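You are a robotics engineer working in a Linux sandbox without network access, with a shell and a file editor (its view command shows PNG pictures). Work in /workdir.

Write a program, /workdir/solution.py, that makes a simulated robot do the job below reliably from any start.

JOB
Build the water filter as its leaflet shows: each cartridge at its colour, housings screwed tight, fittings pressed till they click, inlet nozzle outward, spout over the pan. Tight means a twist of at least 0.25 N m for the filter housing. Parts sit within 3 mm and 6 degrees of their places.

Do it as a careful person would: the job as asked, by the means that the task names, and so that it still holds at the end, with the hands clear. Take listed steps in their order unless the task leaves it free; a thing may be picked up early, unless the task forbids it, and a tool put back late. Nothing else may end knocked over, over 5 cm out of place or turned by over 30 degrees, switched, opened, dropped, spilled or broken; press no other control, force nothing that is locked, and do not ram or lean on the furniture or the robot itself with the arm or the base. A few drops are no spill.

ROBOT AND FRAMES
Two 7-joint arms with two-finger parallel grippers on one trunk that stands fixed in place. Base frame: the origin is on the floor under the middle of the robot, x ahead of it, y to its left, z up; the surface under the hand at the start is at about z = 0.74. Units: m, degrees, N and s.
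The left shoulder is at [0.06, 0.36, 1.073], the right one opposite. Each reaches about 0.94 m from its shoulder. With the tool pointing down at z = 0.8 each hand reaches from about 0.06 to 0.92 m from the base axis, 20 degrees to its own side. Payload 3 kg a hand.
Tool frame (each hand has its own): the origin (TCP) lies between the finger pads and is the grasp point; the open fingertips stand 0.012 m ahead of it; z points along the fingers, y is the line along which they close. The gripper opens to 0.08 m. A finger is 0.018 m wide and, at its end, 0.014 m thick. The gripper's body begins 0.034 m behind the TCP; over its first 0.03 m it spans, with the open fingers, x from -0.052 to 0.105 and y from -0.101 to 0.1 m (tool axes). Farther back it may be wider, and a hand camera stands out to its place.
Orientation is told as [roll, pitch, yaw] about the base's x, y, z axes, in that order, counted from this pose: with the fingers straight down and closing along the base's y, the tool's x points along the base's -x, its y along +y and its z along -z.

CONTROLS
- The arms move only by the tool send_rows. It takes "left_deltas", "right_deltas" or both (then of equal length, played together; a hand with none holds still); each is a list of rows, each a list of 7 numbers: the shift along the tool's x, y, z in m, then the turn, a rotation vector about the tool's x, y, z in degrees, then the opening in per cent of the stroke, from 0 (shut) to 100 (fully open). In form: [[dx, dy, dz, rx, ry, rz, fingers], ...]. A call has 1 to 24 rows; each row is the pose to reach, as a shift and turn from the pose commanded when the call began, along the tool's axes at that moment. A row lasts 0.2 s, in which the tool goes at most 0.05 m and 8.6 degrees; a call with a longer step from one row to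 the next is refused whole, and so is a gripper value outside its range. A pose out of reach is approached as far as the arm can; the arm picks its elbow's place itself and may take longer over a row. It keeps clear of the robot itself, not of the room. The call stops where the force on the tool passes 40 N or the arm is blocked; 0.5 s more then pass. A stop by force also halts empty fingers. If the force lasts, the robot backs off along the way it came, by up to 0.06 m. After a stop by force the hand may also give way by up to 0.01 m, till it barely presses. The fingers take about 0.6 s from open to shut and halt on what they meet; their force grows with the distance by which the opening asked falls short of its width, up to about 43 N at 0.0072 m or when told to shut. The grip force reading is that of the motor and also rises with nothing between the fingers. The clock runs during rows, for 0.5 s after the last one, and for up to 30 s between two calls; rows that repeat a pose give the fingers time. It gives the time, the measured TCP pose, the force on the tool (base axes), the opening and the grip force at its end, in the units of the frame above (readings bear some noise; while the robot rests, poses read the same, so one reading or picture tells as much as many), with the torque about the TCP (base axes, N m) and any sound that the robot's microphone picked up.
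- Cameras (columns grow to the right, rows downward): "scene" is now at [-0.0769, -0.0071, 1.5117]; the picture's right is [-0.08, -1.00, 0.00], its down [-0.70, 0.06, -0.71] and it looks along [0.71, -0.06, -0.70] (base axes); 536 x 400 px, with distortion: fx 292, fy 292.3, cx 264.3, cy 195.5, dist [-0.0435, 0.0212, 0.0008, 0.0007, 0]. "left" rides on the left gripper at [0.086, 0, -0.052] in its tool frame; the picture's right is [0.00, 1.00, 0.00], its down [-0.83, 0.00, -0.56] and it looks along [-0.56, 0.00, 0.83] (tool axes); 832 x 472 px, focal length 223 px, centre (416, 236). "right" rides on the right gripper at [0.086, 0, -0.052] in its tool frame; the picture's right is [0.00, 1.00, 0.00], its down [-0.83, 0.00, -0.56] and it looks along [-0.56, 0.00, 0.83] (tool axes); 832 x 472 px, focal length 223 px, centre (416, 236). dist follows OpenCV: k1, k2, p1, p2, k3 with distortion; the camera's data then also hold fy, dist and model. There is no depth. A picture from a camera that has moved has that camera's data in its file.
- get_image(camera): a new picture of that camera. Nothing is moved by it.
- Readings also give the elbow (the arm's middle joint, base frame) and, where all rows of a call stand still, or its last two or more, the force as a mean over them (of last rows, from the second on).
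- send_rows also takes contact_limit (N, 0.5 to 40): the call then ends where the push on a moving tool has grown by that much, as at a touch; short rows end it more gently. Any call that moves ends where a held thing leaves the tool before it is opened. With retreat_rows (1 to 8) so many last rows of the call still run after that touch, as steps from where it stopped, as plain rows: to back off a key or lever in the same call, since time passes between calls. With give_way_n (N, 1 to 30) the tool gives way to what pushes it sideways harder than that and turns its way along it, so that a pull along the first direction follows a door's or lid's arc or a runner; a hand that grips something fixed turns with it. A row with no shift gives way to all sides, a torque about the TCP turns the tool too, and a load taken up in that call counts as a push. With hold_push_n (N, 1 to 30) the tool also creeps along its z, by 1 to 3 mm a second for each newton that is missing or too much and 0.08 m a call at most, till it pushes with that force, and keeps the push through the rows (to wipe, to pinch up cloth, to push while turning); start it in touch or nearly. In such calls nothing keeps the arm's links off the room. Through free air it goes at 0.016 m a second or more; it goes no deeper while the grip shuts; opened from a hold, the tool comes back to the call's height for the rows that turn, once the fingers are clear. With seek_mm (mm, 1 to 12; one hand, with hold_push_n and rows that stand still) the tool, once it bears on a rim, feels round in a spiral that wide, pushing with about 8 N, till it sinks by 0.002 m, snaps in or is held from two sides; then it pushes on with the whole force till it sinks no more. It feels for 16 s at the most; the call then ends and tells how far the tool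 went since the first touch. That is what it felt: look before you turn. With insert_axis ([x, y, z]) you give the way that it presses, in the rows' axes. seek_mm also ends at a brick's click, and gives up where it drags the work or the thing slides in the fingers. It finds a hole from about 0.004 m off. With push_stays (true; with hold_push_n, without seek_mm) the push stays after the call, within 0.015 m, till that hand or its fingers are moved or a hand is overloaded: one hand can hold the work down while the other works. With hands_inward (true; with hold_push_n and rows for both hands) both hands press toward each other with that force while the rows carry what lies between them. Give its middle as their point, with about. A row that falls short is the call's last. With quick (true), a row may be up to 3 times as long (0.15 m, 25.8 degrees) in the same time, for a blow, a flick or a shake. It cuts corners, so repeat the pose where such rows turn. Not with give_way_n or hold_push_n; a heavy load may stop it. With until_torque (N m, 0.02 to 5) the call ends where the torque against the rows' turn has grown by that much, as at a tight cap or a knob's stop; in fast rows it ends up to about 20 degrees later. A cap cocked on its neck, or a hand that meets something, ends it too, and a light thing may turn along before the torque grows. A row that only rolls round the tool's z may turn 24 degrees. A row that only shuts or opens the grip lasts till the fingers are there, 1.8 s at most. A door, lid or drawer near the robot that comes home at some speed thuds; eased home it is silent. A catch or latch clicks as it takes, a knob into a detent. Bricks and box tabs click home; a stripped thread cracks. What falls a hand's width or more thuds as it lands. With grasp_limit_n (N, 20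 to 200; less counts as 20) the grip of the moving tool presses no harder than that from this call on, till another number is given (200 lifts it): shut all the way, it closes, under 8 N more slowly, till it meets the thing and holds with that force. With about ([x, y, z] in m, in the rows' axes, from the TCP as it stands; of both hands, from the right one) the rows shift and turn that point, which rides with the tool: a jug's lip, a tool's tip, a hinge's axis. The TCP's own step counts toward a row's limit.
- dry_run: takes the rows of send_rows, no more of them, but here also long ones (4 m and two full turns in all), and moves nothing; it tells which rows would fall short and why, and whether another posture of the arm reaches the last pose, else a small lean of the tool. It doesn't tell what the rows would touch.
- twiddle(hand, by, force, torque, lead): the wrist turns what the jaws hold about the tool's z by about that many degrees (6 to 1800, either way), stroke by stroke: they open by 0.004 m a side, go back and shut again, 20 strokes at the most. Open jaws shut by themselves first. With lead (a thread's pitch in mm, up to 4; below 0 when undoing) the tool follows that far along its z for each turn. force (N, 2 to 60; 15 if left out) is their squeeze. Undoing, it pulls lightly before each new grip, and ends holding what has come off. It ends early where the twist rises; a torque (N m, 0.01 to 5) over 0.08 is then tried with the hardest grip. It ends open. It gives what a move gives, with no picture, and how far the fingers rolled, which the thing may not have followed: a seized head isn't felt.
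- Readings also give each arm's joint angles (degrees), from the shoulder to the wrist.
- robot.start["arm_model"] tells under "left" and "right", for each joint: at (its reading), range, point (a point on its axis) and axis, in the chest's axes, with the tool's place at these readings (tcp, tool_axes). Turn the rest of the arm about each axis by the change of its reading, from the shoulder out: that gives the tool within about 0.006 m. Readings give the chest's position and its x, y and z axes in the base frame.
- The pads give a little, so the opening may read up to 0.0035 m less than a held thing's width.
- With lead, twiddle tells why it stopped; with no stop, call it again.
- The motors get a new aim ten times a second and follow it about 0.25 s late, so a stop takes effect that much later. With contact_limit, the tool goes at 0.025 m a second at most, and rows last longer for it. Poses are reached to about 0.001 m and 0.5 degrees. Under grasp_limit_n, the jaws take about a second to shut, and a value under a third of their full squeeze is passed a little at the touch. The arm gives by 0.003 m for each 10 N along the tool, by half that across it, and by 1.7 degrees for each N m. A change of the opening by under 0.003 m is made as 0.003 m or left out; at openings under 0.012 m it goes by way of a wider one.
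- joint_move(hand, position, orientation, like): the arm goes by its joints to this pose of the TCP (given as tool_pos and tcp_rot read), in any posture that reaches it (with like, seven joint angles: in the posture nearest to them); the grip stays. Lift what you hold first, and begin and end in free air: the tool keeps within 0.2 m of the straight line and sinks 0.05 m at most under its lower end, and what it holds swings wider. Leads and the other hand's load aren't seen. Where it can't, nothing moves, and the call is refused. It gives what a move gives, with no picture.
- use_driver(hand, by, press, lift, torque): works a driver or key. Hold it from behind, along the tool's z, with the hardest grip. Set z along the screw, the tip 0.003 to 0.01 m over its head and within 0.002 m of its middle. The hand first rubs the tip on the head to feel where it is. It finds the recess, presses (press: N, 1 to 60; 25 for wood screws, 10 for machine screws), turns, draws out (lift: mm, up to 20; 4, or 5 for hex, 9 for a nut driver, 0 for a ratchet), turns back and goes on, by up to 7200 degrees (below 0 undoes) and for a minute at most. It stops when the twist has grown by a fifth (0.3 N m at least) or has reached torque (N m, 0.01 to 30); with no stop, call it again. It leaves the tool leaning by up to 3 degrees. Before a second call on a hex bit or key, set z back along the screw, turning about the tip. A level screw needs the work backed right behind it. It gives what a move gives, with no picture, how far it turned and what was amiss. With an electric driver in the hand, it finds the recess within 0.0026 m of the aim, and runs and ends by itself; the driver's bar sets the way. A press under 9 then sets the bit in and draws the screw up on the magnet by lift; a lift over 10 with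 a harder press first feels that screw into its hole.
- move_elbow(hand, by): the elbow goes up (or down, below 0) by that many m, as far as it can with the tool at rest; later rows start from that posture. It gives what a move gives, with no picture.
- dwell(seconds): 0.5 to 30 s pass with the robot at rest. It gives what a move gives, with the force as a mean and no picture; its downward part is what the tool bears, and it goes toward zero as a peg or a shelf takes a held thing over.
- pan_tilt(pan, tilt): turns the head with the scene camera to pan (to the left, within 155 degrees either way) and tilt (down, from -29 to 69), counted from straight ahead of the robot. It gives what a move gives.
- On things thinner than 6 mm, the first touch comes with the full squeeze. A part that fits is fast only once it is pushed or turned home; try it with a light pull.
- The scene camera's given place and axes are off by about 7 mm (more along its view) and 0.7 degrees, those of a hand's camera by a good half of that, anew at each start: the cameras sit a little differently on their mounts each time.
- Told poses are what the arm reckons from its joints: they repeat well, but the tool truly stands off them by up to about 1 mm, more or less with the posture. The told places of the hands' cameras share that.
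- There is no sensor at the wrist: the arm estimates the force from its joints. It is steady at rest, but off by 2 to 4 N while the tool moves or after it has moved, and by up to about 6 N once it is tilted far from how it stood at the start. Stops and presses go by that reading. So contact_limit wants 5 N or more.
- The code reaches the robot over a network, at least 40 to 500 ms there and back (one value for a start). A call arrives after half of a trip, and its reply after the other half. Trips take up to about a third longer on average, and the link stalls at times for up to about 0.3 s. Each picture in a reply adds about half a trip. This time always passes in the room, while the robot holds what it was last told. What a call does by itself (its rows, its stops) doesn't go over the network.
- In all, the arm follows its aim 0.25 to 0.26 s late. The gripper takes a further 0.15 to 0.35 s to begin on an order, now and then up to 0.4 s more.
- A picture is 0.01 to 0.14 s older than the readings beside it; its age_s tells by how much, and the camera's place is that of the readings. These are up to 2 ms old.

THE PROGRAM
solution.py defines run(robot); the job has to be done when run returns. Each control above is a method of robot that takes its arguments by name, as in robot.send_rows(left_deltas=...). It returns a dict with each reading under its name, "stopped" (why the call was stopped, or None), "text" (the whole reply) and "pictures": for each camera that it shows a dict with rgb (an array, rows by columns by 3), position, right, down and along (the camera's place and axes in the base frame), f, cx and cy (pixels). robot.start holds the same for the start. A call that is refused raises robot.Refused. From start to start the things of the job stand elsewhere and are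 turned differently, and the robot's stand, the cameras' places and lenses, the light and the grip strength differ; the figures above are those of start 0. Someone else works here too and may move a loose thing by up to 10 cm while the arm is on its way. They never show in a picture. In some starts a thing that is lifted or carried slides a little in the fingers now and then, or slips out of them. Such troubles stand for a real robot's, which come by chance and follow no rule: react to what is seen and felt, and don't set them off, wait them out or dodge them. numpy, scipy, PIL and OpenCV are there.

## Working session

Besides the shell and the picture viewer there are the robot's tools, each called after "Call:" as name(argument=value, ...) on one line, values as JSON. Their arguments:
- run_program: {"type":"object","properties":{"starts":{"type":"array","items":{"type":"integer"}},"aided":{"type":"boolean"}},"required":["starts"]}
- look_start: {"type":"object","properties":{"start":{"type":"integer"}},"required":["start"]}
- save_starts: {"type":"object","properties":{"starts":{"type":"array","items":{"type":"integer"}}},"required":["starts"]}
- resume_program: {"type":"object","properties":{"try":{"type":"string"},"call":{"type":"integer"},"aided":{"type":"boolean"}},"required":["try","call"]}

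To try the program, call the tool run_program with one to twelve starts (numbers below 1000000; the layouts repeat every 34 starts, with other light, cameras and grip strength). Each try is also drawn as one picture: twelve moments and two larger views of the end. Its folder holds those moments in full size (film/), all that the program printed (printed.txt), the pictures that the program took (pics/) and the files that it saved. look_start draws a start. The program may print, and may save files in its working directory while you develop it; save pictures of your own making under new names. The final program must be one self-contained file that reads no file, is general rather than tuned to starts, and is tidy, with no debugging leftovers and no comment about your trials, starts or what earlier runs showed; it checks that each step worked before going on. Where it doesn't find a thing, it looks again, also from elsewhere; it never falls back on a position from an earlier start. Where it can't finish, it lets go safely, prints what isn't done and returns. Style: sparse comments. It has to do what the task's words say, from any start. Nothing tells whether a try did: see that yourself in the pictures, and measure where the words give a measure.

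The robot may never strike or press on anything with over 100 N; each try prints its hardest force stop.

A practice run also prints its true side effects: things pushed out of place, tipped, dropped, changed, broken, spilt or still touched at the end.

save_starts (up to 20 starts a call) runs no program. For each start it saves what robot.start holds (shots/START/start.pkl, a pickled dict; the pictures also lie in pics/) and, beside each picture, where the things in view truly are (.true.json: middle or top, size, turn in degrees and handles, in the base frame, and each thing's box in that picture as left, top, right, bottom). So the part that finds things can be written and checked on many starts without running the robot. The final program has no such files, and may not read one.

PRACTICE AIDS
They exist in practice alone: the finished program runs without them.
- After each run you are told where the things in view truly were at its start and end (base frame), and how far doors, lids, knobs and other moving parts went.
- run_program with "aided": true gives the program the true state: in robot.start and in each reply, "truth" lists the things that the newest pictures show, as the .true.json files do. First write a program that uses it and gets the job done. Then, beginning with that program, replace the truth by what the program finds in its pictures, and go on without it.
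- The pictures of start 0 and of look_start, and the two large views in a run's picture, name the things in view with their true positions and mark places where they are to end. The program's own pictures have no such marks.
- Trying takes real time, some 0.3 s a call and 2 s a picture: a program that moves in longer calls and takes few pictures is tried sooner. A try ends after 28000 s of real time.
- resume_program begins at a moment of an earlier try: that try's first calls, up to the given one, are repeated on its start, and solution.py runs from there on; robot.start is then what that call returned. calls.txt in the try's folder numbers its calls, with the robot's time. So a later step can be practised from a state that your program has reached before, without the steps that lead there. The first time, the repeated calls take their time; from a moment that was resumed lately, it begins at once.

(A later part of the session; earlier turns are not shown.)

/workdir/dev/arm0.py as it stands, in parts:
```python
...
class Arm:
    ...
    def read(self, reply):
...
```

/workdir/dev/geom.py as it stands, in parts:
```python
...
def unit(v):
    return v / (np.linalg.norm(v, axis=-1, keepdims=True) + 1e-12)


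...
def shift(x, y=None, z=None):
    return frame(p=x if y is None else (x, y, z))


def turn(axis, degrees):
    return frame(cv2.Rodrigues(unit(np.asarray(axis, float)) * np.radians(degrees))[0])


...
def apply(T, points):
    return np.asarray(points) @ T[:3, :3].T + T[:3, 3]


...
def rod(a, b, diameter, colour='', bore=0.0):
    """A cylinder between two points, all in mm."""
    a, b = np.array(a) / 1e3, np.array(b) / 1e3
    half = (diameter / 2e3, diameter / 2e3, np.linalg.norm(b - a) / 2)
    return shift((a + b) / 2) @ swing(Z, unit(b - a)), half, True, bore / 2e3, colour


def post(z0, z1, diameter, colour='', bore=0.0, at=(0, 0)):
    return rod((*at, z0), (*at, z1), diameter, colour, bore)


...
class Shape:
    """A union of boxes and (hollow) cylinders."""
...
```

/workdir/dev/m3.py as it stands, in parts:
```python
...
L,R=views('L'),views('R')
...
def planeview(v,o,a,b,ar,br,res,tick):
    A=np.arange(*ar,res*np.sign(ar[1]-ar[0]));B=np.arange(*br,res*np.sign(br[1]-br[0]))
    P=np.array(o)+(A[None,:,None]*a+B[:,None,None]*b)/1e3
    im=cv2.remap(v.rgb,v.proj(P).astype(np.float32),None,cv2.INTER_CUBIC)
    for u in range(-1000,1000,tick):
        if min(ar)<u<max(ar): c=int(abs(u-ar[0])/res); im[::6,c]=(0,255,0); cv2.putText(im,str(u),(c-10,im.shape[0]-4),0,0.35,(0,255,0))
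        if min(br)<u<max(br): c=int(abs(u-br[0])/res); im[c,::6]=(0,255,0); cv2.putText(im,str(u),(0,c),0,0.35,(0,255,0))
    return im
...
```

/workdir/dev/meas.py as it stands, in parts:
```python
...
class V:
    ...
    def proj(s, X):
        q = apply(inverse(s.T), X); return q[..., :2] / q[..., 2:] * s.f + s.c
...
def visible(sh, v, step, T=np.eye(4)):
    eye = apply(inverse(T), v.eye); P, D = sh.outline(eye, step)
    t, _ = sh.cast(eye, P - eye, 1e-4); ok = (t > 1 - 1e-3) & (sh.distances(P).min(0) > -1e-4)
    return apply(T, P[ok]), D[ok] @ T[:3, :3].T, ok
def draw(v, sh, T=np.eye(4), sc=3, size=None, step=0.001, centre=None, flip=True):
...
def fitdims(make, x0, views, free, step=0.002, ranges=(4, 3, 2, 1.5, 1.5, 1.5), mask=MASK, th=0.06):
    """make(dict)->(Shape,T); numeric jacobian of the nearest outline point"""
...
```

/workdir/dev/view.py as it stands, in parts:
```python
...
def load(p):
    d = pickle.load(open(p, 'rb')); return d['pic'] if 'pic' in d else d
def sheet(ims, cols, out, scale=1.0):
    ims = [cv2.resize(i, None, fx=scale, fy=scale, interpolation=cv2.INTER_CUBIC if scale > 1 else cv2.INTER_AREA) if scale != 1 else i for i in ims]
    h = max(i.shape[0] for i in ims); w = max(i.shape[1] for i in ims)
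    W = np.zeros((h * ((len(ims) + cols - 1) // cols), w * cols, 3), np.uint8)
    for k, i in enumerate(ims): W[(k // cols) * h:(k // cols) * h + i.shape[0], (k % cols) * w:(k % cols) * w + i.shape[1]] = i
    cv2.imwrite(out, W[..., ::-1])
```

View /tmp/a.png

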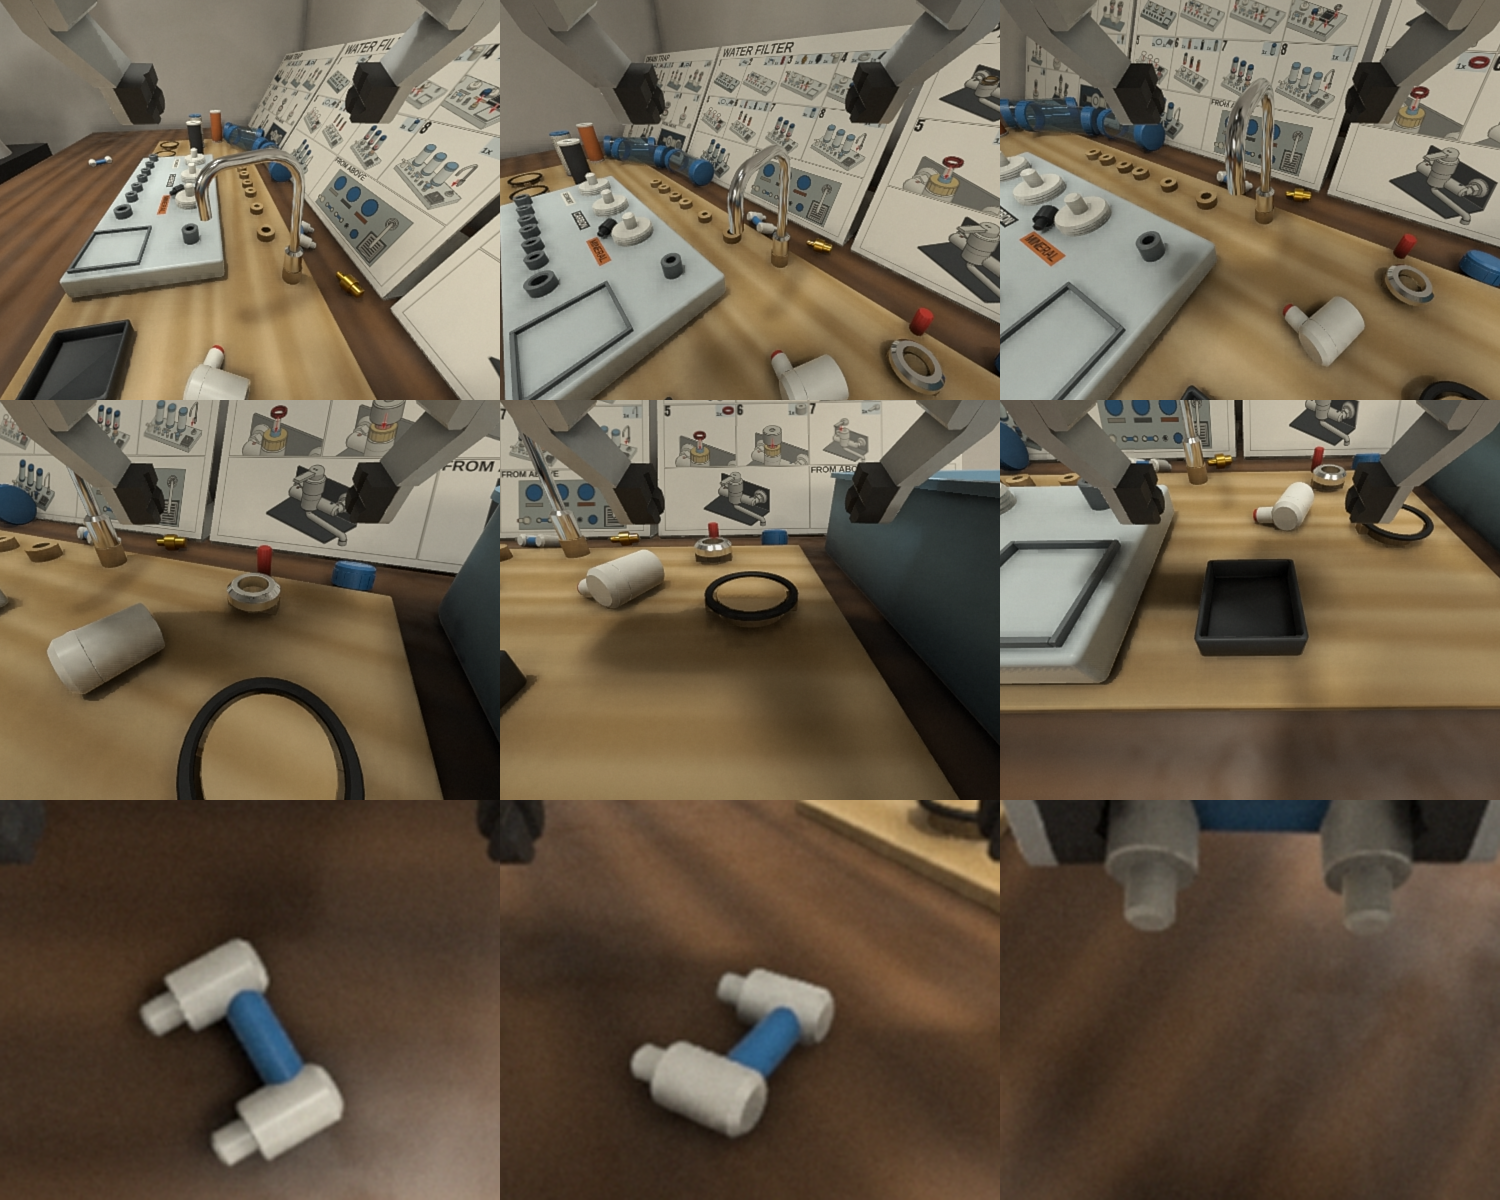

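```bash
cd /workdir/dev && cat > /tmp/s.py <<'E'
import sys; sys.path.insert(0,'/workdir/dev')
from m3 import *
dR=pickle.load(open('d1R.pkl','rb'))
M=[V(load(f'../runs/006_start1/misc{k}.pkl'),dR) for k in range(6)]
a=planeview(M[0],C+[0,-0.180,0],X,Z,(20,200),(930,740),0.4,10)
b=planeview(M[1],C+[0,-0.180,0],X,Z,(20,200),(930,740),0.4,10)
c=planeview(R[-1],C+[0,0,0.757],Y,X,(140,-220),(190,110),0.4,10)
c=np.vstack([c,planeview(L[-1],C+[0,0,0.757],Y,X,(140,-220),(190,110),0.4,10)])
d=planeview(L[-3],C+[0,0,0.74],Y,X,(900,200),(350,-400),1.6,50)
e=planeview(R[-3],C+[0,0,0.74],Y,X,(-200,-900),(350,-400),1.6,50)
sheet([np.hstack([a,b]),np.hstack([d,e]),c],2,'/tmp/a.png')
E
python /tmp/s.py
```

```text
(no output)
```

View /tmp/a.png

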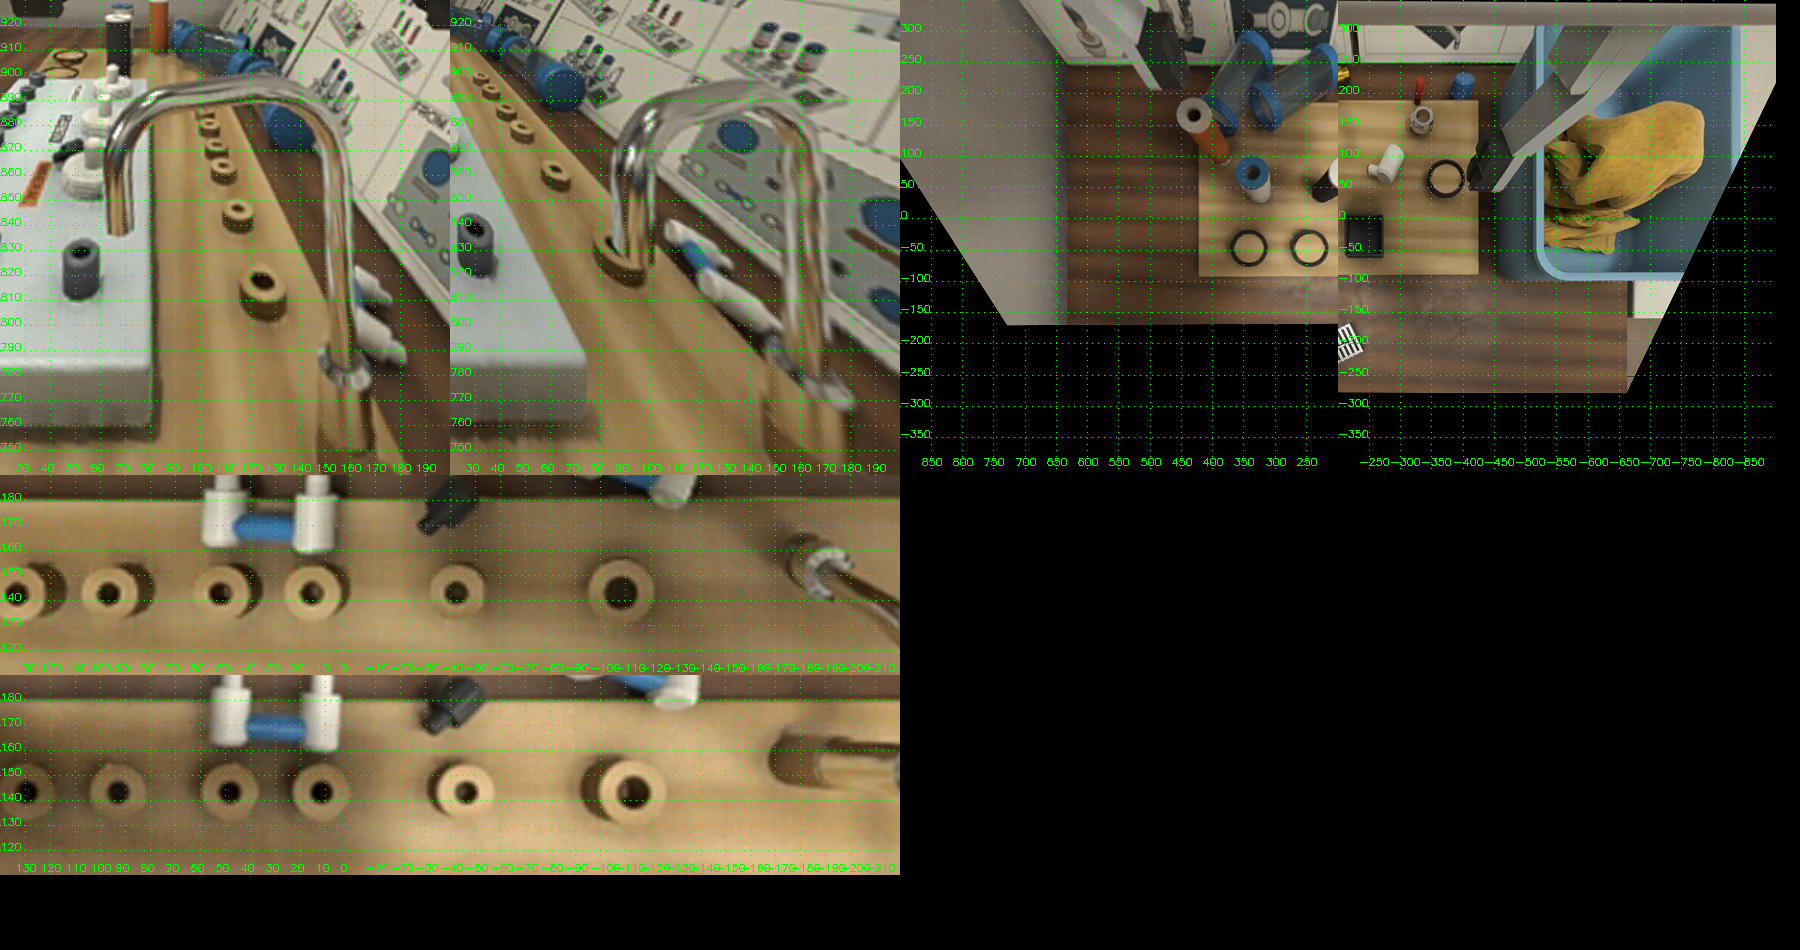

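```bash
cd /workdir/dev && cat > /tmp/s.py <<'E'
import sys; sys.path.insert(0,'/workdir/dev')
from m3 import *
vs=L+R
S=shift(C)
def stands(p):
    return Shape(*[post(749,p['h'],p['d'],bore=p['b'],at=(p['x'],p[k])) for k in ('y0','y1','y2','y3')],post(749,p['h4'],p['d4'],bore=p['b4'],at=(p['x'],p['y4'])),post(749,p['h5'],p['d5'],bore=p['b5'],at=(p['x'],p['y5']))),S
x=dict(h=760,d=22,b=9,x=143,y0=129,y1=93,y2=48,y3=12,h4=760,d4=22,b4=9,y4=-45,h5=760,d5=26,b5=13,y5=-110)
x=fitdims(stands,x,vs,list(x))
def spout(p):
    pts=[(0,0,p['z1']),(0,0,p['zc'])]+[(-p['R']+p['R']*np.cos(a),0,p['zc']+p['R']*np.sin(a)) for a in np.radians(np.arange(30,181,30))]+[(-2*p['R'],0,p['ze'])]
    return Shape(post(749,p['z0'],p['ds']),post(p['z0'],p['z1'],p['dl']),*[rod(a,b,p['d']) for a,b in zip(pts,pts[1:])]),S@shift(p['x']/1e3,p['y']/1e3,0)@turn(Z,p['yaw'])
y=dict(x=156,y=-180,yaw=0,z0=768,z1=792,ds=18,dl=16,d=12,zc=870,R=42,ze=855)
y=fitdims(spout,y,vs,list(y),ranges=(10,8,6,4,3,2,2,1.5,1.5))
sh,T=spout(y)
ims=[]
for v in vs:
    uv=v.proj(apply(T,[-0.04,0,0.84]))
    if 60<uv[0]<770 and 40<uv[1]<330: ims.append(draw(v,sh,T,2,(360,360),0.002))
sheet(ims[:15],5,'/tmp/a.png')
E
python /tmp/s.py
```

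```text
n 10859 med 0.43 {'h': 760.47, 'd': 21.12, 'b': 8.06, 'x': 143.0, 'y0': 128.05, 'y1': 92.07, 'y2': 47.88, 'y3': 12.16, 'h4': 760.38, 'd4': 21.04, 'b4': 7.91, 'y4': -44.96, 'h5': 761.21, 'd5': 24.95, 'b5': 12.22, 'y5': -109.89}
n 5530 med 0.59 {'x': 154.53, 'y': -184.99, 'yaw': -1.99, 'z0': 767.11, 'z1': 790.68, 'ds': 20.34, 'dl': 19.2, 'd': 5.92, 'zc': 869.48, 'R': 41.06, 'ze': 854.09}
```

View /tmp/a.png

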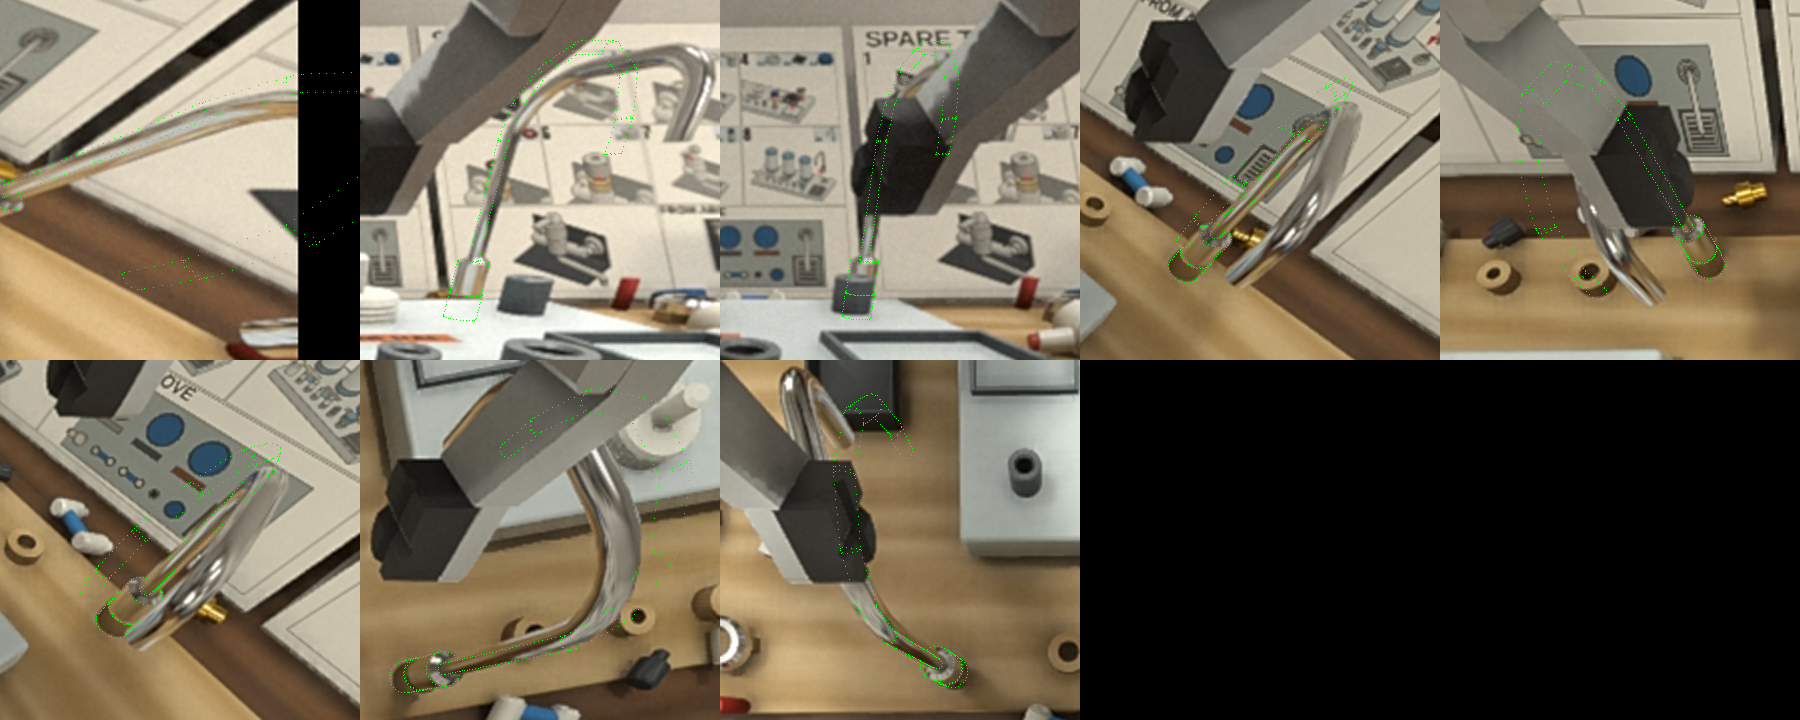

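```bash
cd /workdir/dev && cat > /tmp/s2.py <<'E'
exec(open('/tmp/s.py').read().split("x=dict(h=760")[0])
exec("def spout"+open('/tmp/s.py').read().split("def spout")[1].split("y=dict")[0])
y=dict(x=154.53,y=-184.99,yaw=-1.99,z0=767.11,z1=790.68,ds=20.34,dl=19.2,d=5.92,zc=869.48,R=41.06,ze=854.09)
sh,T=spout(y); sel=[]
for v in vs:
    uv=v.proj(apply(T,[-0.04,0,0.84]))
    if 60<uv[0]<770 and 40<uv[1]<330:
        P,_,_=visible(sh,v,0.002,T); uv=v.proj(P); sel.append((v,(uv.min(0)+uv.max(0))/2))
def tri(obs):
    A=np.zeros((3,3));b=np.zeros(3)
    for k,px in obs:
        v,c=sel[k]; r=unit(v.ray(c-(np.array(px)-180)/2)[0]); M=np.eye(3)-np.outer(r,r); A+=M;b+=M@v.eye
    return (np.linalg.solve(A,b)-C)*1e3
e=tri([(3,(157,280)),(4,(215,298)),(7,(125,80)),(1,(322,138))]); print(e, np.degrees(np.arctan2(-185-e[1],155-e[0])), np.hypot(-185-e[1],155-e[0]))
def spout(p):
    R=p['R']; Lh=p['L']
    pts=[(0,0,p['z1'])]+[(-R+R*np.cos(a),0,p['zc']+R*np.sin(a)) for a in np.radians(np.arange(0,91,30))]+[(-Lh+R+R*np.cos(a),0,p['zc']+R*np.sin(a)) for a in np.radians(np.arange(90,181,30))]+[(-Lh,0,p['ze'])]
    return Shape(post(749,p['z0'],p['ds']),post(p['z0'],p['z1'],p['dl']),*[rod(a,b,10) for a,b in zip(pts,pts[1:])]),S@shift(p['x']/1e3,p['y']/1e3,0)@turn(Z,p['yaw'])
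y=dict(x=155,y=-185,yaw=np.degrees(np.arctan2(185+e[1],155-e[0]))*-1,z0=767,z1=790.7,ds=20,dl=19,zc=875,R=32,ze=e[2],L=np.hypot(-185-e[1],155-e[0]))
y=fitdims(spout,y,vs,['zc','R','yaw','L'],ranges=(8,6,4,3,3))
sh,T=spout(y)
ims=[draw(v,sh,T,2,(360,360),0.002) for v,c in sel]
sheet(ims[:8],4,'/tmp/a.png')
E
python /tmp/s2.py
```

```text
[  68.1888689  -207.89249143  858.58429665] 14.772852090482779 89.7788318391025
n 6474 med 0.97 {'zc': 872.02, 'R': 29.76, 'yaw': 14.98, 'L': 89.29}
```

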